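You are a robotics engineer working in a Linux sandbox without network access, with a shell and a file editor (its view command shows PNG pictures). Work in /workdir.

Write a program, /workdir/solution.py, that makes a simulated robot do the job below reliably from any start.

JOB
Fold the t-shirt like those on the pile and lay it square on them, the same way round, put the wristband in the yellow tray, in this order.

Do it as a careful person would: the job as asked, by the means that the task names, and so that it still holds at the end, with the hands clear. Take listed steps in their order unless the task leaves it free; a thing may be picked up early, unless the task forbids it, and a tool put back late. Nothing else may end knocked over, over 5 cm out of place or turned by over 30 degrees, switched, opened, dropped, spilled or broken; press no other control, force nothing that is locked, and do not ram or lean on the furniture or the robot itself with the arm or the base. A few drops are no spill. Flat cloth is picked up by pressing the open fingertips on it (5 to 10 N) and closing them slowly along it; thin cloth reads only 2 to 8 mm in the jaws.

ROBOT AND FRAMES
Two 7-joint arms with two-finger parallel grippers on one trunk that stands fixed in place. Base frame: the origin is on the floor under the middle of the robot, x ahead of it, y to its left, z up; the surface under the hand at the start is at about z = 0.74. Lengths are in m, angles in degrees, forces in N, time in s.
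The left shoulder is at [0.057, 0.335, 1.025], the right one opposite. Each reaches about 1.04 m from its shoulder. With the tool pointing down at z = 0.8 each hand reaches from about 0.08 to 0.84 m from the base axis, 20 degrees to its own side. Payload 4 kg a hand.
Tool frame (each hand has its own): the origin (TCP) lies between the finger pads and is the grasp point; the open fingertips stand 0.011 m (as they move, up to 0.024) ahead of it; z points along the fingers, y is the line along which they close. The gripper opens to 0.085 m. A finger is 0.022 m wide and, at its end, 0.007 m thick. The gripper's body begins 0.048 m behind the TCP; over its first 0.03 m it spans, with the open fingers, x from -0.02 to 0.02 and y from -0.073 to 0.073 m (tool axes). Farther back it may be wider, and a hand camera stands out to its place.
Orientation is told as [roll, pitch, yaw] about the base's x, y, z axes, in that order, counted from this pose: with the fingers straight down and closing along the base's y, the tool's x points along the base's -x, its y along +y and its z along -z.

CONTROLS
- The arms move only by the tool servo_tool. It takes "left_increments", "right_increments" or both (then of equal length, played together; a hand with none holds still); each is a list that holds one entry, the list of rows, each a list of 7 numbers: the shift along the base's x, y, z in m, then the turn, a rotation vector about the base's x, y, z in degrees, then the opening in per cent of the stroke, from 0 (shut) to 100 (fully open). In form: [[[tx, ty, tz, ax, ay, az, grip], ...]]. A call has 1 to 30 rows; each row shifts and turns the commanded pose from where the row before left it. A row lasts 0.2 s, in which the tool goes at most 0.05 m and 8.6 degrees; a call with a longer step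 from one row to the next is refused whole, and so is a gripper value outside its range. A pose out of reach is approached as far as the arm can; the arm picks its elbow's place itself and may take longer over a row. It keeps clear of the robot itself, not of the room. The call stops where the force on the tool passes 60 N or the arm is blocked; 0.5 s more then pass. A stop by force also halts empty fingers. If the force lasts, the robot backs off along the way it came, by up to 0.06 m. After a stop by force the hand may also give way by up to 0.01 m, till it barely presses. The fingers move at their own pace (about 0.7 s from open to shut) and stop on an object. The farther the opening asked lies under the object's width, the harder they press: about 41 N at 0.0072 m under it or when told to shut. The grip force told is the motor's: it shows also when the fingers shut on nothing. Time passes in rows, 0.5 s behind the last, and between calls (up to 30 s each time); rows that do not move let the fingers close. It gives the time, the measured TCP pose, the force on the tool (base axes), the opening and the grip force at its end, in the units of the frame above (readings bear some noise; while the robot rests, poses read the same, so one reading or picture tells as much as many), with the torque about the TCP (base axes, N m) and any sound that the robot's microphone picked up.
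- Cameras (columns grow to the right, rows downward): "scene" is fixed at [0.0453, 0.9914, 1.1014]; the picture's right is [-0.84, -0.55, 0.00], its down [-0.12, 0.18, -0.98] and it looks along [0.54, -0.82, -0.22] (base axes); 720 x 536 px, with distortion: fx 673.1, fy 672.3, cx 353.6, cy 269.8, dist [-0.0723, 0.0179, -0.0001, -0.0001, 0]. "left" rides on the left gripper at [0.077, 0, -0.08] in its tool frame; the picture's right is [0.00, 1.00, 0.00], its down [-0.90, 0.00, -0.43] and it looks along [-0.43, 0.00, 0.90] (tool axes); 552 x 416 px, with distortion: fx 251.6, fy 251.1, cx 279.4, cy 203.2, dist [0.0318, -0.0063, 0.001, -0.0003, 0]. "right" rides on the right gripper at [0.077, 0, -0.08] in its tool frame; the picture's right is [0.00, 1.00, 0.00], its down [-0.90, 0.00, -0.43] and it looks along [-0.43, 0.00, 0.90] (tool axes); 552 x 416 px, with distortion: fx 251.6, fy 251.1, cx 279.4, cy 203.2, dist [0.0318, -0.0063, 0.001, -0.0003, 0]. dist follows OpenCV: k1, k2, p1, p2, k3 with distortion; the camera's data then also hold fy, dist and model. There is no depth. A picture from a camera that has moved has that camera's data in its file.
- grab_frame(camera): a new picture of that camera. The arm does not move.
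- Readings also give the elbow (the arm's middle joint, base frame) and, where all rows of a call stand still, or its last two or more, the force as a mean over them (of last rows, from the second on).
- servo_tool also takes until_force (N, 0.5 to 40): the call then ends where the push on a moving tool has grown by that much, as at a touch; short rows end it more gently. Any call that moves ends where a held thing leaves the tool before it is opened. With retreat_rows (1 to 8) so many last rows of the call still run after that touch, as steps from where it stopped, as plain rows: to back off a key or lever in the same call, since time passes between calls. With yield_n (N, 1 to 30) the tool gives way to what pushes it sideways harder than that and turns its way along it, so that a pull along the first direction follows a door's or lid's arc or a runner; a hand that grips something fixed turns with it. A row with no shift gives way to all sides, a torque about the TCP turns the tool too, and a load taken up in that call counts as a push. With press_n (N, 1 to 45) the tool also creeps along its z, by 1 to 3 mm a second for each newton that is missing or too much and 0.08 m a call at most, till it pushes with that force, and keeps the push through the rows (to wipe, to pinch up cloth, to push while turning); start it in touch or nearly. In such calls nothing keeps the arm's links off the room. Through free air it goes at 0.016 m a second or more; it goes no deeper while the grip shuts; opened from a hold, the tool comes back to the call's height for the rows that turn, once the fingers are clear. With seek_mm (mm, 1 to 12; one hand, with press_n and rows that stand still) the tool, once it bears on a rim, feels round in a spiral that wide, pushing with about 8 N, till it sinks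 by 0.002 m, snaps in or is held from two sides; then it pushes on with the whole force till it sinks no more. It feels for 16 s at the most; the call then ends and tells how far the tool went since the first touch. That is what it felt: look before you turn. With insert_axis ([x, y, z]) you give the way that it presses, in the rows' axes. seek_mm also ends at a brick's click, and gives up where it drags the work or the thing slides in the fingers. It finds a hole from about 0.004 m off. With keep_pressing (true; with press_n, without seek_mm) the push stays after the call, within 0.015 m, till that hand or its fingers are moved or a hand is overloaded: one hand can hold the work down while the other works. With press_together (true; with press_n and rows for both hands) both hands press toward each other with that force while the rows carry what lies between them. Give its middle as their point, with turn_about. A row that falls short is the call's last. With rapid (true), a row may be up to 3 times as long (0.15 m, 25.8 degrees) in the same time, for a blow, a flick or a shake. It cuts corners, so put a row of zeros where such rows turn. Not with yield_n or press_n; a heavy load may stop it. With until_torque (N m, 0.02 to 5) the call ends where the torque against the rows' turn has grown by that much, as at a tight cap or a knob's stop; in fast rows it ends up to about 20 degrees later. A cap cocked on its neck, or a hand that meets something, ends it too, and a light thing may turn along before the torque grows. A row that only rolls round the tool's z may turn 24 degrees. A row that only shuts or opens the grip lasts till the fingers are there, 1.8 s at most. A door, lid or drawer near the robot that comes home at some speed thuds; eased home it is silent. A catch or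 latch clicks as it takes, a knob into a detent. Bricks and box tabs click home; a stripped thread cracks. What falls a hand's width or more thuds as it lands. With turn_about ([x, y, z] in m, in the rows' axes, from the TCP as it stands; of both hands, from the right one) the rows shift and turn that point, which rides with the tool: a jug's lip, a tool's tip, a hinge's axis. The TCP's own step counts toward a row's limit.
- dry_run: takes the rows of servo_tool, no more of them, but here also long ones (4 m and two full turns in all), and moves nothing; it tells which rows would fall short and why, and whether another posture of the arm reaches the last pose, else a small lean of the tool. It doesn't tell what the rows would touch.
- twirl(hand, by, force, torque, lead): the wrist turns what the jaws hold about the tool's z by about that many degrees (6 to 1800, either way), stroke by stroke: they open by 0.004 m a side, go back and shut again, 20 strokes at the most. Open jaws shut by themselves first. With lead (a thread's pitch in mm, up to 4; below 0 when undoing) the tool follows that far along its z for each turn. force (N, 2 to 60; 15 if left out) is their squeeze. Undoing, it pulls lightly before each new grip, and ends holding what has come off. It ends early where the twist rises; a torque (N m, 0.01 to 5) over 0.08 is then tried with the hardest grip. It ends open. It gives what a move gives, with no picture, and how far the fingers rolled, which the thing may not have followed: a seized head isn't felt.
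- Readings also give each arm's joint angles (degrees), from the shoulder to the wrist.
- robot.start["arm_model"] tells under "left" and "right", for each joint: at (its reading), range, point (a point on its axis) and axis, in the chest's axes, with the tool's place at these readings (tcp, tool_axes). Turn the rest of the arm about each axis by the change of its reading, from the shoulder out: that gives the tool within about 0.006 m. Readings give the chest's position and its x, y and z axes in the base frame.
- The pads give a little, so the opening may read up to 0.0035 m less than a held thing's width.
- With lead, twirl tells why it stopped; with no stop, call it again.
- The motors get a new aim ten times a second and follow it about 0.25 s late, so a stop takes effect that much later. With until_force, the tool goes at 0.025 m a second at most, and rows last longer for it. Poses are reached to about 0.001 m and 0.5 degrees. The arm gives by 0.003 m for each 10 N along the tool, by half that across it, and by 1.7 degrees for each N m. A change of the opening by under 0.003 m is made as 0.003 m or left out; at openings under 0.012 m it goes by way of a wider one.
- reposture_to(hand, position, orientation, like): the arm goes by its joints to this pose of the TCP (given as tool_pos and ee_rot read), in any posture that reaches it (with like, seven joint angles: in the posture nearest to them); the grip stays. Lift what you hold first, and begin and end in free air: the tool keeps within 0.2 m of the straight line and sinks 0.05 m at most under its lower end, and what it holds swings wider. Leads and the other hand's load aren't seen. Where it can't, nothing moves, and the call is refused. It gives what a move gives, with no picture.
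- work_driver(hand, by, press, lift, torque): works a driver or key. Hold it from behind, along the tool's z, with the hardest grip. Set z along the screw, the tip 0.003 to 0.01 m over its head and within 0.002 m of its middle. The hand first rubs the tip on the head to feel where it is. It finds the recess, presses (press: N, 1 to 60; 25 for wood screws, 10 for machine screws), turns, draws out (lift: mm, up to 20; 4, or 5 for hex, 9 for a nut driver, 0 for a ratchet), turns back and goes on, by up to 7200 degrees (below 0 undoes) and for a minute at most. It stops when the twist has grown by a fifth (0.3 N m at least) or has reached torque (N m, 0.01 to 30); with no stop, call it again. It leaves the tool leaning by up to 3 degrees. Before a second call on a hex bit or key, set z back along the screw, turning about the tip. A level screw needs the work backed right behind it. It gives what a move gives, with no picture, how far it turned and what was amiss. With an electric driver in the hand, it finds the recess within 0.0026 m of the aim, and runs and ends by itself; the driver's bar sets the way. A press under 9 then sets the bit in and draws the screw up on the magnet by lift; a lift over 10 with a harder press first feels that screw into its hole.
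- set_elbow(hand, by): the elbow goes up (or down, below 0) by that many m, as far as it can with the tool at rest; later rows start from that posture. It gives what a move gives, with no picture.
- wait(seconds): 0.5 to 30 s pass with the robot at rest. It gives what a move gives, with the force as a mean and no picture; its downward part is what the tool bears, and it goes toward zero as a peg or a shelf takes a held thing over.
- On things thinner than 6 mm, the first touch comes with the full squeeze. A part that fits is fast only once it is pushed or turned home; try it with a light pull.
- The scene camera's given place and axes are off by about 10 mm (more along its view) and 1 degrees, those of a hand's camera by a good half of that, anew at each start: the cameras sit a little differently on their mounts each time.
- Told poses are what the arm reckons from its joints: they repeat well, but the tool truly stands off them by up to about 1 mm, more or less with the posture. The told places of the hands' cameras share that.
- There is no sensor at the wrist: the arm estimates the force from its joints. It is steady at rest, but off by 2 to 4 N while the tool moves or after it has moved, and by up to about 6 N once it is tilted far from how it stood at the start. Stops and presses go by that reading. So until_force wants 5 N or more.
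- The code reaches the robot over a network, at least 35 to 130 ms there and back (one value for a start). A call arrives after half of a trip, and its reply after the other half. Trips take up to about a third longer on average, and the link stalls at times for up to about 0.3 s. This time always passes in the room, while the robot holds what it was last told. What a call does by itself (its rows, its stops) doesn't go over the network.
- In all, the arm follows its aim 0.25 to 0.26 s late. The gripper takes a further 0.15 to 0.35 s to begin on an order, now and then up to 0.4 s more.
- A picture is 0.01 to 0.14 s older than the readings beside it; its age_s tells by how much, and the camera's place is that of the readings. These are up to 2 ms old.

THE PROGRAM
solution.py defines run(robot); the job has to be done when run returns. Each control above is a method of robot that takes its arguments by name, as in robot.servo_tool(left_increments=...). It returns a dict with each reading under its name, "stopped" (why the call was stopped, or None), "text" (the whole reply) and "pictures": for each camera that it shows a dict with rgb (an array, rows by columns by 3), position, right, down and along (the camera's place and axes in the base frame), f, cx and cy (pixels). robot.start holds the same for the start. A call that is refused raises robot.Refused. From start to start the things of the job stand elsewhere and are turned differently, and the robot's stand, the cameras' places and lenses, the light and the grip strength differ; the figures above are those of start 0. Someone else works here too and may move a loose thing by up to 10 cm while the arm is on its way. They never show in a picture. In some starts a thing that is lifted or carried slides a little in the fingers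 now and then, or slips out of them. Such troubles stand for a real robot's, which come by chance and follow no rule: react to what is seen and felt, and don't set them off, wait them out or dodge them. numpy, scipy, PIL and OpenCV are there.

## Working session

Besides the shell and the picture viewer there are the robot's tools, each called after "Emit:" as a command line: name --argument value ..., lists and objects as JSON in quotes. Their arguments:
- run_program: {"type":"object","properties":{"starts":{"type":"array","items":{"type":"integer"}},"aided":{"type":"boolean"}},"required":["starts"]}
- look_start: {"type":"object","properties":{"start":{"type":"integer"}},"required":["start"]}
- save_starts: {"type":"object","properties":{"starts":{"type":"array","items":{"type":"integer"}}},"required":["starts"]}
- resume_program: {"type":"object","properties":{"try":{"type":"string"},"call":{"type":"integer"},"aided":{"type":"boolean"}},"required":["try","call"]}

Start 0 reads:
time_s: 0.0
left_tool_pos: [0.3944, 0.6618, 1.0025]
left_ee_rot: [0.0, 0.0, 0.0]
left_force: [0.0, 0.0, 0.0]
left_ft_torque: [0.0, 0.0, 0.0]
left_opening: 0.0851
left_finger_force: 0.1
left_joint angles: [-32.9, 24.4, 18.2, 84.3, -7.8, 72.5, -128.1]
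left_elbow: [0.205, 0.4299, 1.4069]
right_tool_pos: [0.5163, -0.1702, 1.0393]
right_ee_rot: [0.0, -0.1, 0.0]
right_force: [0.0, 0.0, 0.0]
right_ft_torque: [0.0, 0.0, 0.0]
right_opening: 0.0851
right_finger_force: 0.0
right_joint angles: [-6.7, 30.9, -44.9, 75.2, 21.5, 82.3, 143.1]
right_elbow: [0.2699, -0.3619, 1.388]
chest position: [0.0, -0.0002, 1.0247]
chest axes: [[1.0, 0.0, 0.0], [0.0, 1.0, 0.0], [0.0, 0.0, 1.0]]
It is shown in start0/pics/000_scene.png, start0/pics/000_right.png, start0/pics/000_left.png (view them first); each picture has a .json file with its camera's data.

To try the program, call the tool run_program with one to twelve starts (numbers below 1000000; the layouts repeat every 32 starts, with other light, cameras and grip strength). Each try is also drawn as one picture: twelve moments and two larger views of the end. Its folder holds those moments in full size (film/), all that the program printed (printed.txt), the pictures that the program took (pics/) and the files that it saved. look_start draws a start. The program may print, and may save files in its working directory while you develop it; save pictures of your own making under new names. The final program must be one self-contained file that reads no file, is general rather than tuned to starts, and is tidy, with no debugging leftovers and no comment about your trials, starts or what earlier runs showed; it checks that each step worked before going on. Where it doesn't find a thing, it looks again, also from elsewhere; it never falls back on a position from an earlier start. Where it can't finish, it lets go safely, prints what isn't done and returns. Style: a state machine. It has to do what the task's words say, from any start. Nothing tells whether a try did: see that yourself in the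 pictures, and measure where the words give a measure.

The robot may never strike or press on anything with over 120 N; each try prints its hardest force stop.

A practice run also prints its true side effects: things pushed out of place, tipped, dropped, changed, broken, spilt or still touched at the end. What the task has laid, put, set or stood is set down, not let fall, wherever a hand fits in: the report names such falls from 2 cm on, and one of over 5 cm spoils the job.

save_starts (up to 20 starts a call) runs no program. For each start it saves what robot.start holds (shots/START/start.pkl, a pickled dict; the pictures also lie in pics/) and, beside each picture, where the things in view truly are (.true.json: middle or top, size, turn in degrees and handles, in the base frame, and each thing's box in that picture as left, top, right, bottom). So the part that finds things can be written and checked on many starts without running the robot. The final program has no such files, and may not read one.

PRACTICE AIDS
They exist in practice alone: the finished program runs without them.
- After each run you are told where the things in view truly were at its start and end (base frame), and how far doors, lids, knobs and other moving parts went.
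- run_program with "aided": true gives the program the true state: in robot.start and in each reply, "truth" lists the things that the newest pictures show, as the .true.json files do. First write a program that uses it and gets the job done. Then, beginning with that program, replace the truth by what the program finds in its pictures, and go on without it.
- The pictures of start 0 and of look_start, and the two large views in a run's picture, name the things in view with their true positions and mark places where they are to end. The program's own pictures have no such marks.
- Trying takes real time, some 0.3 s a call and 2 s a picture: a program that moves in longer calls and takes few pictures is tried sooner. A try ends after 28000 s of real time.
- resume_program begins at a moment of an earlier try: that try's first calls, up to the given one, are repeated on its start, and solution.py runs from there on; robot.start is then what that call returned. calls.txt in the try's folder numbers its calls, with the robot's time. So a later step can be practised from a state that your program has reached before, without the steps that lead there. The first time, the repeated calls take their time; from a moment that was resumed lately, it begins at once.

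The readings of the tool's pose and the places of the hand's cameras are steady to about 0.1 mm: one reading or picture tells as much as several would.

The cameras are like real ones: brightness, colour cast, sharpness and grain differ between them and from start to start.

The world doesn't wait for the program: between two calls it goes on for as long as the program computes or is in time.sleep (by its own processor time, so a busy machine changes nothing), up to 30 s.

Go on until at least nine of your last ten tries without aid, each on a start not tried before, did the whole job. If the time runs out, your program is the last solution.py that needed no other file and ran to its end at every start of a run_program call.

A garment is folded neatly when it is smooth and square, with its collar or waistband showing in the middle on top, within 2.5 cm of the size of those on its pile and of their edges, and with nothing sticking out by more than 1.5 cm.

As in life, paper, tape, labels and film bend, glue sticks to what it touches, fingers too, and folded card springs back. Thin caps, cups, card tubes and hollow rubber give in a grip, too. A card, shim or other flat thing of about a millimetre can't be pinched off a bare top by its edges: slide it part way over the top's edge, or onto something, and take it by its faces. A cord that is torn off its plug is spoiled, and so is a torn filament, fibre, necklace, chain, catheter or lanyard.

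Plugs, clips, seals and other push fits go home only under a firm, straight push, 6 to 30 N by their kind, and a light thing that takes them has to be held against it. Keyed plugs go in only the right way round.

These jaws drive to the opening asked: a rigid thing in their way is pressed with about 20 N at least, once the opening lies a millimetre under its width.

```bash
cd /workdir; ls -laR . | head -50; cat start0/pics/*.json; nproc; free -g; python3 -c "import sys; print(sys.version)"; pip list 2>/dev/null
```

```text
.:
total 16
drwxr-xr-x  4 agent agent 4096 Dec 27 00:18 .
drwxr-xr-x 22 root  root  4096 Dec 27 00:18 ..
drwxr-xr-x  2 agent agent 4096 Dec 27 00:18 pics
drwxr-xr-x  3 agent agent 4096 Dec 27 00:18 start0

./pics:
total 8
drwxr-xr-x 2 agent agent 4096 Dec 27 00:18 .
drwxr-xr-x 4 agent agent 4096 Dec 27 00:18 ..

./start0:
total 12
drwxr-xr-x 3 agent agent 4096 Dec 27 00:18 .
drwxr-xr-x 4 agent agent 4096 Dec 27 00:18 ..
drwxr-xr-x 2 agent agent 4096 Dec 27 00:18 pics

./start0/pics:
total 1044
drwxr-xr-x 2 agent agent   4096 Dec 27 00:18 .
drwxr-xr-x 3 agent agent   4096 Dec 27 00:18 ..
-rw-r--r-- 1 agent agent    275 Jan  1  1970 000_left.json
-rw-r--r-- 1 agent agent 270524 Jan  1  1970 000_left.png
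-rw-r--r-- 1 agent agent    274 Jan  1  1970 000_right.json
-rw-r--r-- 1 agent agent 298569 Jan  1  1970 000_right.png
-rw-r--r-- 1 agent agent    279 Jan  1  1970 000_scene.json
-rw-r--r-- 1 agent agent 473370 Jan  1  1970 000_scene.png
{"position": [0.3176, 0.6616, 1.0815], "right": [0.0016, 1.0, -0.0006], "down": [0.9025, -0.0012, 0.4307], "along": [0.4307, -0.0012, -0.9025], "f": 251.6, "cx": 279.4, "cy": 203.2, "fy": 251.1, "dist": [0.0318, -0.0063, 0.001, -0.0003, 0], "model": "radial", "age_s": 0.043}{"position": [0.4385, -0.1702, 1.1186], "right": [0.002, 1.0, -0.0006], "down": [0.9016, -0.0015, 0.4326], "along": [0.4326, -0.0013, -0.9016], "f": 251.6, "cx": 279.4, "cy": 203.2, "fy": 251.1, "dist": [0.0318, -0.0063, 0.001, -0.0003, 0], "model": "radial", "age_s": 0.05}{"position": [0.0453, 0.9914, 1.1014], "right": [-0.8353, -0.5498, 0.0], "down": [-0.1196, 0.1817, -0.9761], "along": [0.5366, -0.8153, -0.2175], "f": 673.1, "cx": 353.6, "cy": 269.8, "fy": 672.3, "dist": [-0.0723, 0.0179, -0.0001, -0.0001, 0], "model": "radial", "age_s": 0.063}2
               total        used        free      shared  buff/cache   available
Mem:               3           0           3           0           0           3
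Swap:              0           0           0
3.13.15 (main, Aug  5 2026, 12:25:43) [GCC 15.3.0]
```

View /workdir/start0/pics/000_scene.png

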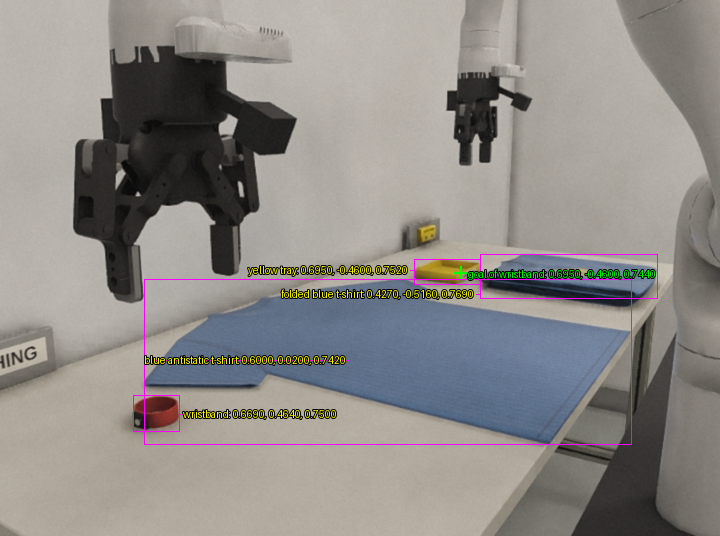

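View /workdir/start0/pics/000_right.png

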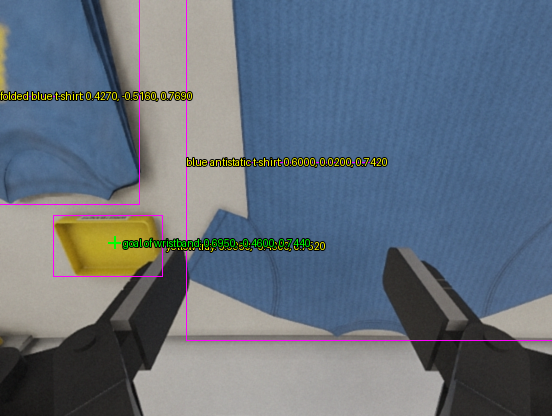

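View /workdir/start0/pics/000_left.png

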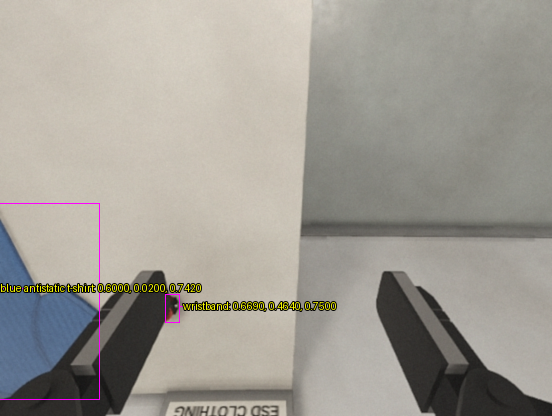

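Emit:
save_starts --starts '[0,1,2,3,4,5,6,7,8,9,10,11,12,13,14,15]'

```text
shots/0: start.pkl, pics/000_scene.true.json, pics/000_right.true.json, pics/000_left.true.json
shots/1: start.pkl, pics/000_scene.true.json, pics/000_right.true.json, pics/000_left.true.json
shots/2: start.pkl, pics/000_scene.true.json, pics/000_right.true.json, pics/000_left.true.json
shots/3: start.pkl, pics/000_scene.true.json, pics/000_right.true.json, pics/000_left.true.json
shots/4: start.pkl, pics/000_scene.true.json, pics/000_right.true.json, pics/000_left.true.json
shots/5: start.pkl, pics/000_scene.true.json, pics/000_right.true.json, pics/000_left.true.json
shots/6: start.pkl, pics/000_scene.true.json, pics/000_right.true.json, pics/000_left.true.json
shots/7: start.pkl, pics/000_scene.true.json, pics/000_right.true.json, pics/000_left.true.json
shots/8: start.pkl, pics/000_scene.true.json, pics/000_right.true.json, pics/000_left.true.json
shots/9: start.pkl, pics/000_scene.true.json, pics/000_right.true.json, pics/000_left.true.json
shots/10: start.pkl, pics/000_scene.true.json, pics/000_right.true.json, pics/000_left.true.json
shots/11: start.pkl, pics/000_scene.true.json, pics/000_right.true.json, pics/000_left.true.json
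shots/12: start.pkl, pics/000_scene.true.json, pics/000_right.true.json, pics/000_left.true.json
shots/13: start.pkl, pics/000_scene.true.json, pics/000_right.true.json, pics/000_left.true.json
shots/14: start.pkl, pics/000_scene.true.json, pics/000_right.true.json, pics/000_left.true.json
shots/15: start.pkl, pics/000_scene.true.json, pics/000_right.true.json, pics/000_left.true.json
```

Emit:
look_start --start 1

```text
time_s: 0.0
left_tool_pos: [0.4969, 0.2198, 1.0555]
left_ee_rot: [-0.1, 0.0, 0.1]
left_force: [0.0, 0.0, 0.0]
left_ft_torque: [0.0, 0.0, 0.0]
left_opening: 0.0851
left_finger_force: 0.1
left_joint angles: [-2.3, 21.6, -24.3, 80.0, 8.8, 80.3, 157.9]
left_elbow: [0.2118, 0.342, 1.417]
right_tool_pos: [0.4987, -0.2183, 0.9939]
right_ee_rot: [0.2, 0.1, -0.6]
right_force: [0.0, 0.0, 0.0]
right_ft_torque: [0.0, 0.0, 0.0]
right_opening: 0.0851
right_finger_force: 0.1
right_joint angles: [-18.7, 31.2, -52.4, 87.2, 25.1, 74.0, 142.7]
right_elbow: [0.2599, -0.406, 1.387]
chest position: [-0.0, 0.0001, 1.0248]
chest axes: [[1.0, 0.0, 0.0], [0.0, 1.0, 0.0], [0.0, 0.0, 1.0]]
pictures: runs/002_start1/pics/000_scene.png, runs/002_start1/pics/000_right.png, runs/002_start1/pics/000_left.png
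```

```bash
cd /workdir; ls -R shots/0 runs; for f in shots/0/pics/*.true.json; do echo $f; cat $f; echo; done; python3 -c "
import pickle
d=pickle.load(open('shots/0/start.pkl','rb'))
for k,v in d.items():
    if k=='pictures':
        for c,p in v.items(): print(c,{a:(b if a!='rgb' else b.shape) for a,b in p.items()})
    else: print(k,v)
"; python3 -c "
import cv2,scipy,numpy,PIL;print(cv2.__version__,scipy.__version__,numpy.__version__,PIL.__version__)"; python3 -c "import matplotlib"; python3 -c "import mujoco"
```

```text
runs:
002_start1

runs/002_start1:
pics

runs/002_start1/pics:
000_left.json
000_left.png
000_right.json
000_right.png
000_scene.json
000_scene.png

shots/0:
pics
start.pkl

shots/0/pics:
000_left.json
000_left.png
000_left.true.json
000_right.json
000_right.png
000_right.true.json
000_scene.json
000_scene.png
000_scene.true.json
shots/0/pics/000_left.true.json
{"time_s": 0.0, "things": [{"name": "blue antistatic t-shirt", "centre": [0.6, 0.02, 0.742], "corners": [[0.773, 0.392, 0.742], [0.233, 0.269, 0.741], [0.233, -0.229, 0.742], [0.773, -0.352, 0.742]], "top_z": 0.746, "own_corners": [[0.233, -0.229, 0.742], [0.233, 0.269, 0.741], [0.783, 0.382, 0.742], [0.782, -0.342, 0.741]], "lies_open": 1.0, "neck": [0.913, 0.02, 0.742], "box": [-11, 203, 99, 399]}, {"name": "wristband", "centre": [0.669, 0.464, 0.75], "size": [0.054, 0.058, 0.02], "yaw": -173.0, "tilt": 0, "foot_top_z": [0.74, 0.76], "box": [165, 294, 179, 322]}, {"name": "yellow tray", "top": [0.695, -0.46, 0.744], "size": [0.138, 0.098], "yaw": -90.0}, {"name": "folded blue t-shirt", "centre": [0.427, -0.516, 0.769], "size": [0.286, 0.372, 0.02], "yaw": -89.0, "tilt": 0, "foot_top_z": [0.76, 0.779]}, {"name": "yellow tray", "centre": [0.695, -0.46, 0.752], "size": [0.15, 0.11, 0.024],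 "yaw": -90.0, "tilt": 0, "foot_top_z": [0.74, 0.764]}]}
shots/0/pics/000_right.true.json
{"time_s": 0.0, "things": [{"name": "blue antistatic t-shirt", "centre": [0.6, 0.02, 0.742], "corners": [[0.773, 0.392, 0.742], [0.233, 0.269, 0.741], [0.233, -0.229, 0.742], [0.773, -0.352, 0.742]], "top_z": 0.746, "own_corners": [[0.233, -0.229, 0.742], [0.233, 0.269, 0.741], [0.783, 0.382, 0.742], [0.782, -0.342, 0.741]], "lies_open": 1.0, "neck": [0.913, 0.02, 0.742], "box": [186, -14, 568, 340]}, {"name": "wristband", "centre": [0.669, 0.464, 0.75], "size": [0.054, 0.058, 0.02], "yaw": -173.0, "tilt": 0, "foot_top_z": [0.74, 0.76]}, {"name": "yellow tray", "top": [0.695, -0.46, 0.744], "size": [0.138, 0.098], "yaw": -90.0}, {"name": "folded blue t-shirt", "centre": [0.427, -0.516, 0.769], "size": [0.286, 0.372, 0.02], "yaw": -89.0, "tilt": 0, "foot_top_z": [0.76, 0.779], "box": [-10, -15, 139, 204]}, {"name": "yellow tray", "centre": [0.695, -0.46, 0.752], "size": [0.15, 0.11, 0.024], "yaw": -90.0, "tilt": 0, "foot_top_z": [0.74, 0.764], "box": [53, 215, 162, 276]}]}
shots/0/pics/000_scene.true.json
{"time_s": 0.0, "things": [{"name": "blue antistatic t-shirt", "centre": [0.6, 0.02, 0.742], "corners": [[0.773, 0.392, 0.742], [0.233, 0.269, 0.741], [0.233, -0.229, 0.742], [0.773, -0.352, 0.742]], "top_z": 0.746, "own_corners": [[0.233, -0.229, 0.742], [0.233, 0.269, 0.741], [0.783, 0.382, 0.742], [0.782, -0.342, 0.741]], "lies_open": 1.0, "neck": [0.913, 0.02, 0.742], "box": [144, 279, 631, 444]}, {"name": "wristband", "centre": [0.669, 0.464, 0.75], "size": [0.054, 0.058, 0.02], "yaw": -173.0, "tilt": 0, "foot_top_z": [0.74, 0.76], "box": [133, 395, 179, 431]}, {"name": "yellow tray", "top": [0.695, -0.46, 0.744], "size": [0.138, 0.098], "yaw": -90.0}, {"name": "folded blue t-shirt",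 "centre": [0.427, -0.516, 0.769], "size": [0.286, 0.372, 0.02], "yaw": -89.0, "tilt": 0, "foot_top_z": [0.76, 0.779], "box": [480, 254, 657, 298]}, {"name": "yellow tray", "centre": [0.695, -0.46, 0.752], "size": [0.15, 0.11, 0.024], "yaw": -90.0, "tilt": 0, "foot_top_z": [0.74, 0.764], "box": [414, 259, 480, 284]}]}
stopped None
text time_s: 0.0
left_tool_pos: [0.3944, 0.6618, 1.0025]
left_ee_rot: [0.0, 0.0, 0.0]
left_force: [0.0, 0.0, 0.0]
left_ft_torque: [0.0, 0.0, 0.0]
left_opening: 0.0851
left_finger_force: 0.1
left_joint angles: [-32.9, 24.4, 18.2, 84.3, -7.8, 72.5, -128.1]
left_elbow: [0.205, 0.4299, 1.4069]
right_tool_pos: [0.5163, -0.1702, 1.0393]
right_ee_rot: [0.0, -0.1, 0.0]
right_force: [0.0, 0.0, 0.0]
right_ft_torque: [0.0, 0.0, 0.0]
right_opening: 0.0851
right_finger_force: 0.0
right_joint angles: [-6.7, 30.9, -44.9, 75.2, 21.5, 82.3, 143.1]
right_elbow: [0.2699, -0.3619, 1.388]
chest position: [0.0, -0.0002, 1.0247]
chest axes: [[1.0, 0.0, 0.0], [0.0, 1.0, 0.0], [0.0, 0.0, 1.0]]
time_s 0.0
left_tool_pos [0.3944, 0.6618, 1.0025]
left_ee_rot [0.0, 0.0, 0.0]
left_force [0.0, 0.0, 0.0]
left_ft_torque [0.0, 0.0, 0.0]
left_opening 0.0851
left_finger_force 0.1
left_joint angles [-32.9, 24.4, 18.2, 84.3, -7.8, 72.5, -128.1]
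left_elbow [0.205, 0.4299, 1.4069]
right_tool_pos [0.5163, -0.1702, 1.0393]
right_ee_rot [0.0, -0.1, 0.0]
right_force [0.0, 0.0, 0.0]
right_ft_torque [0.0, 0.0, 0.0]
right_opening 0.0851
right_finger_force 0.0
right_joint angles [-6.7, 30.9, -44.9, 75.2, 21.5, 82.3, 143.1]
right_elbow [0.2699, -0.3619, 1.388]
chest position [0.0, -0.0002, 1.0247]
chest axes [[1.0, 0.0, 0.0], [0.0, 1.0, 0.0], [0.0, 0.0, 1.0]]
scene {'position': array([0.0453, 0.9914, 1.1014]), 'right': array([-0.8353, -0.5498,  0.    ]), 'down': array([-0.1196,  0.1817, -0.9761]), 'along': array([ 0.5366, -0.8153, -0.2175]), 'f': 673.1, 'cx': 353.6, 'cy': 269.8, 'fy': 672.3, 'dist': array([-0.0723,  0.0179, -0.0001, -0.0001,  0.    ]), 'model': 'radial', 'age_s': 0.063, 'rgb': (536, 720, 3)}
right {'position': array([ 0.4385, -0.1702,  1.1186]), 'right': array([ 2.e-03,  1.e+00, -6.e-04]), 'down': array([ 0.9016, -0.0015,  0.4326]), 'along': array([ 0.4326, -0.0013, -0.9016]), 'f': 251.6, 'cx': 279.4, 'cy': 203.2, 'fy': 251.1, 'dist': array([ 0.0318, -0.0063,  0.001 , -0.0003,  0.    ]), 'model': 'radial', 'age_s': 0.05, 'rgb': (416, 552, 3)}
left {'position': array([0.3176, 0.6616, 1.0815]), 'right': array([ 1.6e-03,  1.0e+00, -6.0e-04]), 'down': array([ 0.9025, -0.0012,  0.4307]), 'along': array([ 0.4307, -0.0012, -0.9025]), 'f': 251.6, 'cx': 279.4, 'cy': 203.2, 'fy': 251.1, 'dist': array([ 0.0318, -0.0063,  0.001 , -0.0003,  0.    ]), 'model': 'radial', 'age_s': 0.043, 'rgb': (416, 552, 3)}
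arm_model {'left': {'at': [-32.86, 24.42, 18.22, 84.29, -7.79, 72.55, -128.1], 'range': [[-175.0, 175.0], [-126.0, 126.0], [-175.0, 175.0], [2.0, 145.0], [-175.0, 175.0], [-117.0, 117.0], [-175.0, 175.0]], 'point': [[0.06, 0.33, -0.1284], [0.0571, 0.3345, 0.0], [0.1267, 0.3871, 0.1916], [0.2046, 0.4302, 0.3823], [0.332, 0.5825, 0.3189], [0.3945, 0.6619, 0.2871], [0.3946, 0.6618, 0.1196]], 'axis': [[0.0, 0.0, -1.0], [-0.5426, 0.84, 0.0], [0.3473, 0.2243, 0.9105], [-0.7546, 0.6434, 0.1293], [0.5886, 0.7506, -0.3002], [-0.7869, 0.617, 0.0], [-0.0002, -0.0002, -1.0]], 'slides': [False, False, False, False, False, False, False], 'tcp': [0.3946, 0.6617, -0.0224], 'tool_axes': [[-1.0, 0.0001, 0.0002], [0.0001, 1.0, -0.0002], [-0.0002, -0.0002, -1.0]]}, 'right': {'at': [-6.71, 30.89, -44.91, 75.23, 21.53, 82.29, 143.14], 'range': [[-175.0, 175.0], [-126.0, 126.0], [-175.0, 175.0], [2.0, 145.0], [-175.0, 175.0], [-117.0, 117.0], [-175.0, 175.0]], 'point': [[0.06, -0.33, -0.1284], [0.0594, -0.3353, 0.0], [0.1659, -0.3543, 0.1805], [0.2699, -0.362, 0.3634], [0.4319, -0.2332, 0.338], [0.5159, -0.1702, 0.324], [0.5161, -0.1701, 0.1565]], 'axis': [[0.0, 0.0, 1.0], [0.1168, 0.9932, 0.0], [-0.5099, 0.06, -0.8581], [-0.5189, 0.7742, 0.3625], [-0.7934, -0.594, 0.1328], [-0.5995, 0.8004, -0.0013], [-0.0019, 0.0003, 1.0]], 'slides': [False, False, False, False, False, False, False], 'tcp': [0.5164, -0.1701, 0.0145], 'tool_axes': [[-1.0, 0.0005, -0.0019], [0.0005, 1.0, -0.0003], [0.0019, -0.0003, -1.0]]}}
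4.12.0 1.16.1 2.3.5 12.3.0Traceback (most recent call last):
  File "<string>", line 1, in <module>
    import matplotlib
ModuleNotFoundError: No module named 'matplotlib'
```

Emit:
save_starts --starts '[16,17,18,19,20,21,22,23,24,25,26,27,28,29,30,31]'

```text
shots/16: start.pkl, pics/000_scene.true.json, pics/000_right.true.json, pics/000_left.true.json
shots/17: start.pkl, pics/000_scene.true.json, pics/000_right.true.json, pics/000_left.true.json
shots/18: start.pkl, pics/000_scene.true.json, pics/000_right.true.json, pics/000_left.true.json
shots/19: start.pkl, pics/000_scene.true.json, pics/000_right.true.json, pics/000_left.true.json
shots/20: start.pkl, pics/000_scene.true.json, pics/000_right.true.json, pics/000_left.true.json
shots/21: start.pkl, pics/000_scene.true.json, pics/000_right.true.json, pics/000_left.true.json
shots/22: start.pkl, pics/000_scene.true.json, pics/000_right.true.json, pics/000_left.true.json
shots/23: start.pkl, pics/000_scene.true.json, pics/000_right.true.json, pics/000_left.true.json
shots/24: start.pkl, pics/000_scene.true.json, pics/000_right.true.json, pics/000_left.true.json
shots/25: start.pkl, pics/000_scene.true.json, pics/000_right.true.json, pics/000_left.true.json
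shots/26: start.pkl, pics/000_scene.true.json, pics/000_right.true.json, pics/000_left.true.json
shots/27: start.pkl, pics/000_scene.true.json, pics/000_right.true.json, pics/000_left.true.json
shots/28: start.pkl, pics/000_scene.true.json, pics/000_right.true.json, pics/000_left.true.json
shots/29: start.pkl, pics/000_scene.true.json, pics/000_right.true.json, pics/000_left.true.json
shots/30: start.pkl, pics/000_scene.true.json, pics/000_right.true.json, pics/000_left.true.json
shots/31: start.pkl, pics/000_scene.true.json, pics/000_right.true.json, pics/000_left.true.json
```

```bash
cd /workdir; python3 -c "
import importlib.metadata as m
print([(d.name,d.version) for d in m.distributions()])"; python3 - <<'E'
import json,pickle,numpy as np
for s in range(32):
    t=json.load(open(f'shots/{s}/pics/000_scene.true.json'))['things']
    d=pickle.load(open(f'shots/{s}/start.pkl','rb'))
    print('---',s, d['left_tool_pos'],d['right_tool_pos'],d['pictures']['scene']['position'])
    for x in t:
        if 'corners' in x: print('  ',x['name'],x['centre'],[c[:2] for c in x['own_corners']],x.get('neck'))
        elif 'centre' in x: print('  ',x['name'],x['centre'],x['size'],x['yaw'],x['foot_top_z'])
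E
```

```text
[('opencv-python-headless', '4.12.0.88'), ('PyOpenGL', '3.1.10'), ('scipy', '1.16.1'), ('pillow', '12.3.0'), ('fsspec', '2024.12.0'), ('numpy', '2.3.5'), ('absl-py', '2.2.2'), ('glfw', '2.10.0'), ('mujoco', '3.10.0'), ('etils', '1.12.0'), ('typing_extensions', '4.15.0'), ('importlib_resources', '6.4.4'), ('zipp', '3.21.0')]
--- 0 [0.3944, 0.6618, 1.0025] [0.5163, -0.1702, 1.0393] [0.0453 0.9914 1.1014]
   blue antistatic t-shirt [0.6, 0.02, 0.742] [[0.233, -0.229], [0.233, 0.269], [0.783, 0.382], [0.782, -0.342]] [0.913, 0.02, 0.742]
   wristband [0.669, 0.464, 0.75] [0.054, 0.058, 0.02] -173.0 [0.74, 0.76]
   folded blue t-shirt [0.427, -0.516, 0.769] [0.286, 0.372, 0.02] -89.0 [0.76, 0.779]
   yellow tray [0.695, -0.46, 0.752] [0.15, 0.11, 0.024] -90.0 [0.74, 0.764]
--- 1 [0.4969, 0.2198, 1.0555] [0.4987, -0.2183, 0.9939] [0.6553 1.0114 1.0738]
   blue antistatic t-shirt [0.55, 0.02, 0.742] [[0.183, -0.229], [0.183, 0.269], [0.733, 0.382], [0.732, -0.342]] [0.863, 0.02, 0.742]
   wristband [0.692, 0.493, 0.75] [0.054, 0.058, 0.02] -129.0 [0.74, 0.76]
   yellow tray [0.645, -0.46, 0.752] [0.15, 0.11, 0.024] -90.0 [0.74, 0.764]
   folded blue t-shirt [0.377, -0.516, 0.769] [0.286, 0.372, 0.02] -89.0 [0.76, 0.779]
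   folded blue t-shirt [0.395, -0.523, 0.749] [0.286, 0.372, 0.02] -91.0 [0.736, 0.762]
--- 2 [0.5238, 0.1447, 1.0163] [0.4933, -0.228, 1.0497] [ 0.0555 -0.9151  1.2503]
   blue antistatic t-shirt [0.586, 0.022, 0.742] [[0.226, -0.237], [0.212, 0.261], [0.759, 0.389], [0.779, -0.333]] [0.891, 0.032, 0.742]
   wristband [0.463, 0.432, 0.75] [0.054, 0.058, 0.02] 4.0 [0.74, 0.76]
   yellow tray [0.645, -0.51, 0.752] [0.15, 0.11, 0.024] -90.0 [0.74, 0.764]
--- 3 [0.4672, 0.2789, 1.0304] [0.5213, -0.1531, 1.0205] [0.5171 1.068  1.1493]
   blue antistatic t-shirt [0.65, 0.02, 0.742] [[0.283, -0.229], [0.283, 0.269], [0.833, 0.382], [0.832, -0.342]] [0.963, 0.02, 0.742]
   wristband [0.627, 0.593, 0.75] [0.054, 0.058, 0.02] 104.0 [0.74, 0.76]
   folded blue t-shirt [0.477, -0.516, 0.769] [0.286, 0.372, 0.02] -89.0 [0.76, 0.779]
--- 4 [0.4395, 0.3191, 1.0417] [0.4547, -0.0663, 1.0291] [0.7536 1.0298 1.1389]
   blue antistatic t-shirt [0.56, 0.155, 0.741] [[0.213, -0.075], [0.217, 0.414], [0.756, 0.51], [0.727, -0.214]] [0.872, 0.143, 0.742]
   wristband [0.468, 0.57, 0.75] [0.054, 0.058, 0.02] -70.0 [0.74, 0.76]
   folded blue t-shirt [0.429, -0.406, 0.769] [0.286, 0.372, 0.02] -87.0 [0.76, 0.779]
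   folded blue t-shirt [0.446, -0.41, 0.749] [0.286, 0.372, 0.02] -90.0 [0.736, 0.762]
--- 5 [0.5079, 0.1937, 1.0314] [0.4951, -0.2241, 1.0467] [0.0144 1.2605 1.1829]
   blue antistatic t-shirt [0.571, 0.05, 0.742] [[0.201, -0.194], [0.207, 0.303], [0.758, 0.41], [0.749, -0.314]] [0.882, 0.046, 0.742]
   wristband [0.722, 0.492, 0.75] [0.054, 0.058, 0.02] -14.0 [0.74, 0.76]
   yellow tray [0.645, -0.46, 0.752] [0.15, 0.11, 0.024] -90.0 [0.74, 0.764]
   folded blue t-shirt [0.377, -0.516, 0.769] [0.286, 0.372, 0.02] -89.0 [0.76, 0.779]
   folded blue t-shirt [0.395, -0.523, 0.749] [0.286, 0.372, 0.02] -91.0 [0.736, 0.762]
--- 6 [0.5168, 0.1678, 1.0127] [0.4809, -0.2531, 0.9922] [0.8019 1.1853 1.4164]
   blue antistatic t-shirt [0.65, -0.03, 0.742] [[0.283, -0.279], [0.283, 0.219], [0.833, 0.332], [0.832, -0.392]] [0.963, -0.03, 0.742]
   wristband [0.684, 0.442, 0.75] [0.054, 0.058, 0.02] 74.0 [0.74, 0.76]
   folded blue t-shirt [0.477, -0.568, 0.769] [0.286, 0.372, 0.02] -87.0 [0.76, 0.779]
   folded blue t-shirt [0.493, -0.572, 0.749] [0.286, 0.372, 0.02] -89.0 [0.736, 0.762]
   yellow tray [0.745, -0.51, 0.752] [0.15, 0.11, 0.024] -90.0 [0.74, 0.764]
--- 7 [0.4817, 0.2526, 1.0815] [0.5083, -0.1926, 1.019] [0.1712 1.0068 1.1904]
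   blue antistatic t-shirt [0.55, 0.02, 0.742] [[0.183, -0.229], [0.183, 0.269], [0.733, 0.382], [0.732, -0.342]] [0.863, 0.02, 0.742]
   wristband [0.648, 0.568, 0.75] [0.054, 0.058, 0.02] 65.0 [0.74, 0.76]
   yellow tray [0.645, -0.46, 0.752] [0.15, 0.11, 0.024] -90.0 [0.74, 0.764]
   folded blue t-shirt [0.377, -0.516, 0.769] [0.286, 0.372, 0.02] -89.0 [0.76, 0.779]
   folded blue t-shirt [0.395, -0.523, 0.749] [0.286, 0.372, 0.02] -91.0 [0.736, 0.762]
--- 8 [0.5004, 0.21, 1.0011] [0.5162, -0.2807, 1.0044] [ 0.7199 -0.9613  1.0949]
   blue antistatic t-shirt [0.55, 0.02, 0.742] [[0.183, -0.229], [0.183, 0.269], [0.733, 0.382], [0.732, -0.342]] [0.863, 0.02, 0.742]
   wristband [0.589, 0.403, 0.75] [0.054, 0.058, 0.02] 77.0 [0.74, 0.76]
   folded blue t-shirt [0.373, -0.467, 0.769] [0.286, 0.372, 0.02] -89.0 [0.76, 0.779]
   yellow tray [0.645, -0.46, 0.752] [0.15, 0.11, 0.024] -90.0 [0.74, 0.764]
   folded blue t-shirt [0.391, -0.474, 0.749] [0.286, 0.372, 0.02] -92.0 [0.736, 0.762]
--- 9 [0.4848, 0.3981, 0.9851] [0.4588, -0.0377, 0.9819] [ 0.768  -0.7788  1.2154]
   blue antistatic t-shirt [0.611, 0.209, 0.742] [[0.236, -0.027], [0.252, 0.47], [0.805, 0.565], [0.781, -0.158]] [0.924, 0.199, 0.742]
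   wristband [0.617, 0.583, 0.75] [0.054, 0.058, 0.02] -103.0 [0.74, 0.76]
   folded blue t-shirt [0.427, -0.366, 0.769] [0.286, 0.372, 0.02] -89.0 [0.76, 0.779]
   folded blue t-shirt [0.445, -0.373, 0.749] [0.286, 0.372, 0.02] -91.0 [0.736, 0.762]
   yellow tray [0.695, -0.31, 0.752] [0.15, 0.11, 0.024] -90.0 [0.74, 0.764]
--- 10 [0.585, 0.4231, 0.9728] [0.4483, -0.1034, 1.0786] [0.1537 0.992  1.1762]
   blue antistatic t-shirt [0.578, 0.15, 0.742] [[0.213, -0.101], [0.209, 0.396], [0.758, 0.513], [0.763, -0.21]] [0.886, 0.152, 0.742]
   wristband [0.593, 0.582, 0.75] [0.054, 0.058, 0.02] 6.0 [0.74, 0.76]
--- 11 [0.4894, 0.3919, 1.0429] [0.5212, -0.1542, 1.0234] [ 0.7543 -1.2195  1.1888]
   blue antistatic t-shirt [0.6, 0.155, 0.742] [[0.242, -0.107], [0.224, 0.39], [0.769, 0.523], [0.795, -0.201]] [0.913, 0.166, 0.742]
   wristband [0.683, 0.649, 0.75] [0.054, 0.058, 0.02] -65.0 [0.74, 0.76]
   folded blue t-shirt [0.427, -0.416, 0.769] [0.286, 0.372, 0.02] -89.0 [0.76, 0.779]
   yellow tray [0.695, -0.36, 0.752] [0.15, 0.11, 0.024] -90.0 [0.74, 0.764]
   folded blue t-shirt [0.445, -0.423, 0.749] [0.286, 0.372, 0.02] -91.0 [0.736, 0.762]
--- 12 [0.3008, 0.7399, 0.9921] [0.3756, -0.0196, 1.0126] [0.726  1.1245 1.3079]
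   blue antistatic t-shirt [0.6, 0.17, 0.742] [[0.233, -0.079], [0.233, 0.419], [0.783, 0.532], [0.782, -0.192]] [0.913, 0.17, 0.742]
   wristband [0.617, 0.714, 0.75] [0.054, 0.058, 0.02] 97.0 [0.74, 0.76]
   folded blue t-shirt [0.426, -0.344, 0.769] [0.286, 0.372, 0.02] -89.0 [0.76, 0.779]
   folded blue t-shirt [0.444, -0.351, 0.749] [0.286, 0.372, 0.02] -92.0 [0.736, 0.762]
--- 13 [0.4222, 0.1825, 1.0754] [0.5161, -0.1701, 0.9837] [0.0949 0.8045 1.0596]
   blue antistatic t-shirt [0.675, 0.065, 0.742] [[0.297, -0.167], [0.32, 0.33], [0.873, 0.418], [0.841, -0.304]] [0.984, 0.052, 0.742]
   wristband [0.66, 0.443, 0.75] [0.054, 0.058, 0.02] -77.0 [0.74, 0.76]
   folded blue t-shirt [0.476, -0.484, 0.769] [0.286, 0.372, 0.02] -87.0 [0.76, 0.779]
   folded blue t-shirt [0.493, -0.488, 0.749] [0.286, 0.372, 0.02] -90.0 [0.736, 0.762]
   yellow tray [0.745, -0.46, 0.752] [0.15, 0.11, 0.024] -90.0 [0.74, 0.764]
--- 14 [0.5113, 0.1846, 1.0295] [0.4426, -0.1242, 1.038] [0.0325 0.8951 1.1429]
   blue antistatic t-shirt [0.55, 0.02, 0.742] [[0.183, -0.229], [0.183, 0.269], [0.733, 0.382], [0.732, -0.342]] [0.863, 0.02, 0.742]
   wristband [0.623, 0.513, 0.75] [0.054, 0.058, 0.02] -164.0 [0.74, 0.76]
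--- 15 [0.54, 0.3668, 1.008] [0.4561, -0.0603, 0.975] [ 0.7819 -0.7967  1.3018]
   blue antistatic t-shirt [0.608, 0.154, 0.742] [[0.232, -0.081], [0.25, 0.416], [0.804, 0.51], [0.777, -0.214]] [0.921, 0.143, 0.742]
   wristband [0.648, 0.542, 0.75] [0.054, 0.058, 0.02] -146.0 [0.74, 0.76]
   folded blue t-shirt [0.427, -0.416, 0.769] [0.286, 0.372, 0.02] -89.0 [0.76, 0.779]
   folded blue t-shirt [0.445, -0.423, 0.749] [0.286, 0.372, 0.02] -91.0 [0.736, 0.762]
   yellow tray [0.695, -0.36, 0.752] [0.15, 0.11, 0.024] -90.0 [0.74, 0.764]
--- 16 [0.4947, 0.2252, 0.9817] [0.5053, -0.2004, 1.004] [0.277  0.9691 1.0679]
   blue antistatic t-shirt [0.55, 0.02, 0.742] [[0.183, -0.229], [0.183, 0.269], [0.733, 0.382], [0.732, -0.342]] [0.863, 0.02, 0.742]
   wristband [0.423, 0.474, 0.75] [0.054, 0.058, 0.02] 7.0 [0.74, 0.76]
   yellow tray [0.645, -0.46, 0.752] [0.15, 0.11, 0.024] -90.0 [0.74, 0.764]
   folded blue t-shirt [0.375, -0.502, 0.769] [0.286, 0.372, 0.02] -89.0 [0.76, 0.779]
   folded blue t-shirt [0.393, -0.509, 0.749] [0.286, 0.372, 0.02] -92.0 [0.736, 0.762]
--- 17 [0.4943, 0.2252, 1.034] [0.5301, -0.1175, 0.9744] [0.3184 1.0773 1.1352]
   blue antistatic t-shirt [0.566, 0.114, 0.741] [[0.214, -0.115], [0.216, 0.377], [0.764, 0.468], [0.731, -0.256]] [0.878, 0.1, 0.742]
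   wristband [0.691, 0.598, 0.75] [0.054, 0.058, 0.02] 48.0 [0.74, 0.76]
   folded blue t-shirt [0.42, -0.442, 0.769] [0.286, 0.372, 0.02] -89.0 [0.76, 0.779]
   yellow tray [0.695, -0.41, 0.752] [0.15, 0.11, 0.024] -90.0 [0.74, 0.764]
   folded blue t-shirt [0.438, -0.449, 0.749] [0.286, 0.372, 0.02] -92.0 [0.736, 0.762]
--- 18 [0.4233, 0.1791, 1.071] [0.4287, -0.1687, 1.067] [0.2269 0.8829 1.2773]
   blue antistatic t-shirt [0.55, 0.07, 0.742] [[0.183, -0.179], [0.183, 0.319], [0.733, 0.432], [0.732, -0.292]] [0.863, 0.07, 0.742]
   wristband [0.525, 0.483, 0.75] [0.054, 0.058, 0.02] -176.0 [0.74, 0.76]
   folded blue t-shirt [0.377, -0.466, 0.769] [0.286, 0.372, 0.02] -89.0 [0.76, 0.779]
   folded blue t-shirt [0.395, -0.473, 0.749] [0.286, 0.372, 0.02] -91.0 [0.736, 0.762]
--- 19 [0.4513, 0.3032, 1.0413] [0.5103, -0.1866, 1.0482] [0.6077 0.95   1.1389]
   blue antistatic t-shirt [0.55, 0.07, 0.742] [[0.183, -0.179], [0.183, 0.319], [0.733, 0.432], [0.732, -0.292]] [0.863, 0.07, 0.742]
   wristband [0.491, 0.467, 0.75] [0.054, 0.058, 0.02] 144.0 [0.74, 0.76]
   yellow tray [0.645, -0.41, 0.752] [0.15, 0.11, 0.024] -90.0 [0.74, 0.764]
   folded blue t-shirt [0.377, -0.466, 0.769] [0.286, 0.372, 0.02] -89.0 [0.76, 0.779]
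   folded blue t-shirt [0.395, -0.473, 0.749] [0.286, 0.372, 0.02] -91.0 [0.736, 0.762]
--- 20 [0.4795, 0.2561, 0.9932] [0.5083, -0.1919, 0.9963] [0.7489 1.303  1.1357]
   blue antistatic t-shirt [0.552, 0.102, 0.742] [[0.188, -0.152], [0.181, 0.346], [0.729, 0.467], [0.739, -0.257]] [0.865, 0.107, 0.742]
   wristband [0.466, 0.486, 0.75] [0.054, 0.058, 0.02] 19.0 [0.74, 0.76]
   yellow tray [0.645, -0.41, 0.752] [0.15, 0.11, 0.024] -90.0 [0.74, 0.764]
   folded blue t-shirt [0.37, -0.45, 0.769] [0.286, 0.372, 0.02] -89.0 [0.76, 0.779]
   folded blue t-shirt [0.388, -0.458, 0.749] [0.286, 0.372, 0.02] -92.0 [0.736, 0.762]
--- 21 [0.5267, 0.1325, 0.9799] [0.4944, -0.226, 1.0608] [0.7534 0.8547 1.2246]
   blue antistatic t-shirt [0.6, -0.03, 0.742] [[0.233, -0.279], [0.233, 0.219], [0.783, 0.332], [0.782, -0.392]] [0.913, -0.03, 0.742]
   wristband [0.619, 0.416, 0.75] [0.054, 0.058, 0.02] 150.0 [0.74, 0.76]
--- 22 [0.4917, 0.2313, 1.0297] [0.5005, -0.2125, 1.0258] [ 0.7897 -0.894   1.1424]
   blue antistatic t-shirt [0.6, 0.07, 0.742] [[0.233, -0.179], [0.233, 0.319], [0.783, 0.432], [0.782, -0.292]] [0.913, 0.07, 0.742]
   wristband [0.585, 0.475, 0.75] [0.054, 0.058, 0.02] -179.0 [0.74, 0.76]
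   folded blue t-shirt [0.427, -0.466, 0.769] [0.286, 0.372, 0.02] -89.0 [0.76, 0.779]
   folded blue t-shirt [0.445, -0.473, 0.749] [0.286, 0.372, 0.02] -91.0 [0.736, 0.762]
   yellow tray [0.695, -0.41, 0.752] [0.15, 0.11, 0.024] -90.0 [0.74, 0.764]
--- 23 [0.4866, 0.2409, 1.0236] [0.4899, -0.2343, 1.021] [-0.0512  0.8545  1.0743]
   blue antistatic t-shirt [0.55, 0.02, 0.742] [[0.183, -0.229], [0.183, 0.269], [0.733, 0.382], [0.732, -0.342]] [0.863, 0.02, 0.742]
   wristband [0.508, 0.504, 0.75] [0.054, 0.058, 0.02] -111.0 [0.74, 0.76]
   yellow tray [0.645, -0.46, 0.752] [0.15, 0.11, 0.024] -90.0 [0.74, 0.764]
   folded blue t-shirt [0.377, -0.516, 0.769] [0.286, 0.372, 0.02] -89.0 [0.76, 0.779]
   folded blue t-shirt [0.395, -0.523, 0.749] [0.286, 0.372, 0.02] -91.0 [0.736, 0.762]
--- 24 [0.4998, 0.2134, 0.9942] [0.5273, -0.1297, 1.0241] [0.1728 0.8887 1.1491]
   blue antistatic t-shirt [0.6, 0.07, 0.742] [[0.233, -0.179], [0.233, 0.319], [0.783, 0.432], [0.782, -0.292]] [0.913, 0.07, 0.742]
   wristband [0.561, 0.468, 0.75] [0.054, 0.058, 0.02] -39.0 [0.74, 0.76]
   yellow tray [0.695, -0.41, 0.752] [0.15, 0.11, 0.024] -90.0 [0.74, 0.764]
   folded blue t-shirt [0.426, -0.479, 0.769] [0.286, 0.372, 0.02] -87.0 [0.76, 0.779]
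--- 25 [0.5499, 0.5135, 0.9735] [0.3744, -0.0354, 1.0149] [0.2326 1.055  1.2365]
   blue antistatic t-shirt [0.539, 0.206, 0.742] [[0.181, -0.055], [0.168, 0.441], [0.705, 0.571], [0.733, -0.148]] [0.852, 0.218, 0.742]
   wristband [0.711, 0.605, 0.75] [0.054, 0.058, 0.02] -44.0 [0.74, 0.76]
   folded blue t-shirt [0.377, -0.366, 0.769] [0.286, 0.372, 0.02] -89.0 [0.76, 0.779]
   folded blue t-shirt [0.395, -0.373, 0.749] [0.286, 0.372, 0.02] -91.0 [0.736, 0.762]
--- 26 [0.4587, 0.292, 1.0528] [0.5161, -0.17, 1.022] [ 0.1096 -0.7826  1.3206]
   blue antistatic t-shirt [0.597, 0.136, 0.742] [[0.236, -0.121], [0.224, 0.376], [0.771, 0.503], [0.788, -0.221]] [0.91, 0.144, 0.742]
   wristband [0.683, 0.621, 0.75] [0.054, 0.058, 0.02] 142.0 [0.74, 0.76]
   folded blue t-shirt [0.423, -0.452, 0.769] [0.286, 0.372, 0.02] -89.0 [0.76, 0.779]
   folded blue t-shirt [0.441, -0.458, 0.749] [0.286, 0.372, 0.02] -92.0 [0.736, 0.762]
   yellow tray [0.695, -0.41, 0.752] [0.15, 0.11, 0.024] -90.0 [0.74, 0.764]
--- 27 [0.5073, 0.2862, 1.0179] [0.5159, -0.1706, 1.0108] [ 0.2653 -0.936   1.0831]
   blue antistatic t-shirt [0.55, 0.07, 0.742] [[0.183, -0.179], [0.183, 0.319], [0.733, 0.432], [0.732, -0.292]] [0.863, 0.07, 0.742]
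   wristband [0.666, 0.534, 0.75] [0.054, 0.058, 0.02] -115.0 [0.74, 0.76]
   yellow tray [0.645, -0.41, 0.752] [0.15, 0.11, 0.024] -90.0 [0.74, 0.764]
   folded blue t-shirt [0.369, -0.451, 0.769] [0.286, 0.372, 0.02] -89.0 [0.76, 0.779]
   folded blue t-shirt [0.387, -0.457, 0.749] [0.286, 0.372, 0.02] -91.0 [0.736, 0.762]
--- 28 [0.4717, 0.2691, 1.0803] [0.5117, -0.185, 1.0202] [ 0.6959 -0.9882  1.1275]
   blue antistatic t-shirt [0.581, 0.066, 0.742] [[0.209, -0.175], [0.22, 0.322], [0.772, 0.423], [0.756, -0.299]] [0.887, 0.06, 0.742]
   wristband [0.682, 0.465, 0.75] [0.054, 0.058, 0.02] 105.0 [0.74, 0.76]
   yellow tray [0.645, -0.46, 0.752] [0.15, 0.11, 0.024] -90.0 [0.74, 0.764]
   folded blue t-shirt [0.377, -0.516, 0.769] [0.286, 0.372, 0.02] -89.0 [0.76, 0.779]
--- 29 [0.4711, 0.2712, 1.0626] [0.4548, -0.0669, 1.0732] [ 0.7992 -0.8477  1.1114]
   blue antistatic t-shirt [0.588, 0.189, 0.742] [[0.221, -0.054], [0.225, 0.443], [0.776, 0.548], [0.763, -0.175]] [0.901, 0.184, 0.742]
   wristband [0.629, 0.682, 0.75] [0.054, 0.058, 0.02] 34.0 [0.74, 0.76]
--- 30 [0.5263, 0.134, 0.9917] [0.4914, -0.2313, 1.0011] [ 0.5649 -1.0405  1.0726]
   blue antistatic t-shirt [0.6, -0.03, 0.742] [[0.233, -0.279], [0.233, 0.219], [0.783, 0.332], [0.782, -0.392]] [0.913, -0.03, 0.742]
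   wristband [0.627, 0.408, 0.75] [0.054, 0.058, 0.02] 15.0 [0.74, 0.76]
   folded blue t-shirt [0.423, -0.58, 0.769] [0.286, 0.372, 0.02] -89.0 [0.76, 0.779]
   yellow tray [0.695, -0.51, 0.752] [0.15, 0.11, 0.024] -90.0 [0.74, 0.764]
   folded blue t-shirt [0.441, -0.586, 0.749] [0.286, 0.372, 0.02] -91.0 [0.736, 0.762]
--- 31 [0.5449, 0.3124, 0.9962] [0.5199, -0.1578, 0.9854] [0.1281 1.1666 1.2767]
   blue antistatic t-shirt [0.65, 0.07, 0.742] [[0.283, -0.179], [0.283, 0.319], [0.833, 0.432], [0.832, -0.292]] [0.963, 0.07, 0.742]
   wristband [0.657, 0.443, 0.75] [0.054, 0.058, 0.02] 71.0 [0.74, 0.76]
   folded blue t-shirt [0.475, -0.449, 0.769] [0.286, 0.372, 0.02] -87.0 [0.76, 0.779]
   folded blue t-shirt [0.491, -0.453, 0.749] [0.286, 0.372, 0.02] -90.0 [0.736, 0.762]
   yellow tray [0.745, -0.41, 0.752] [0.15, 0.11, 0.024] -90.0 [0.74, 0.764]
```

```bash
cd /workdir; mkdir -p view; python3 - <<'E'
import pickle,numpy as np,cv2
for g in range(4):
    ims=[]
    for s in range(g*8,g*8+8):
        d=pickle.load(open(f'shots/{s}/start.pkl','rb'))
        P=d['pictures']
        row=[cv2.resize(P[c]['rgb'],(330,248),interpolation=cv2.INTER_AREA) for c in ('scene','right','left')]
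        r=np.hstack(row).copy()
        cv2.putText(r,str(s),(5,25),0,0.9,(255,0,0),2)
        ims.append(r)
    im=np.hstack([np.vstack(ims[:4]),np.vstack(ims[4:])])
    cv2.imwrite(f'view/starts{g}.png',im[...,::-1])
E
```

```text
(no output)
```

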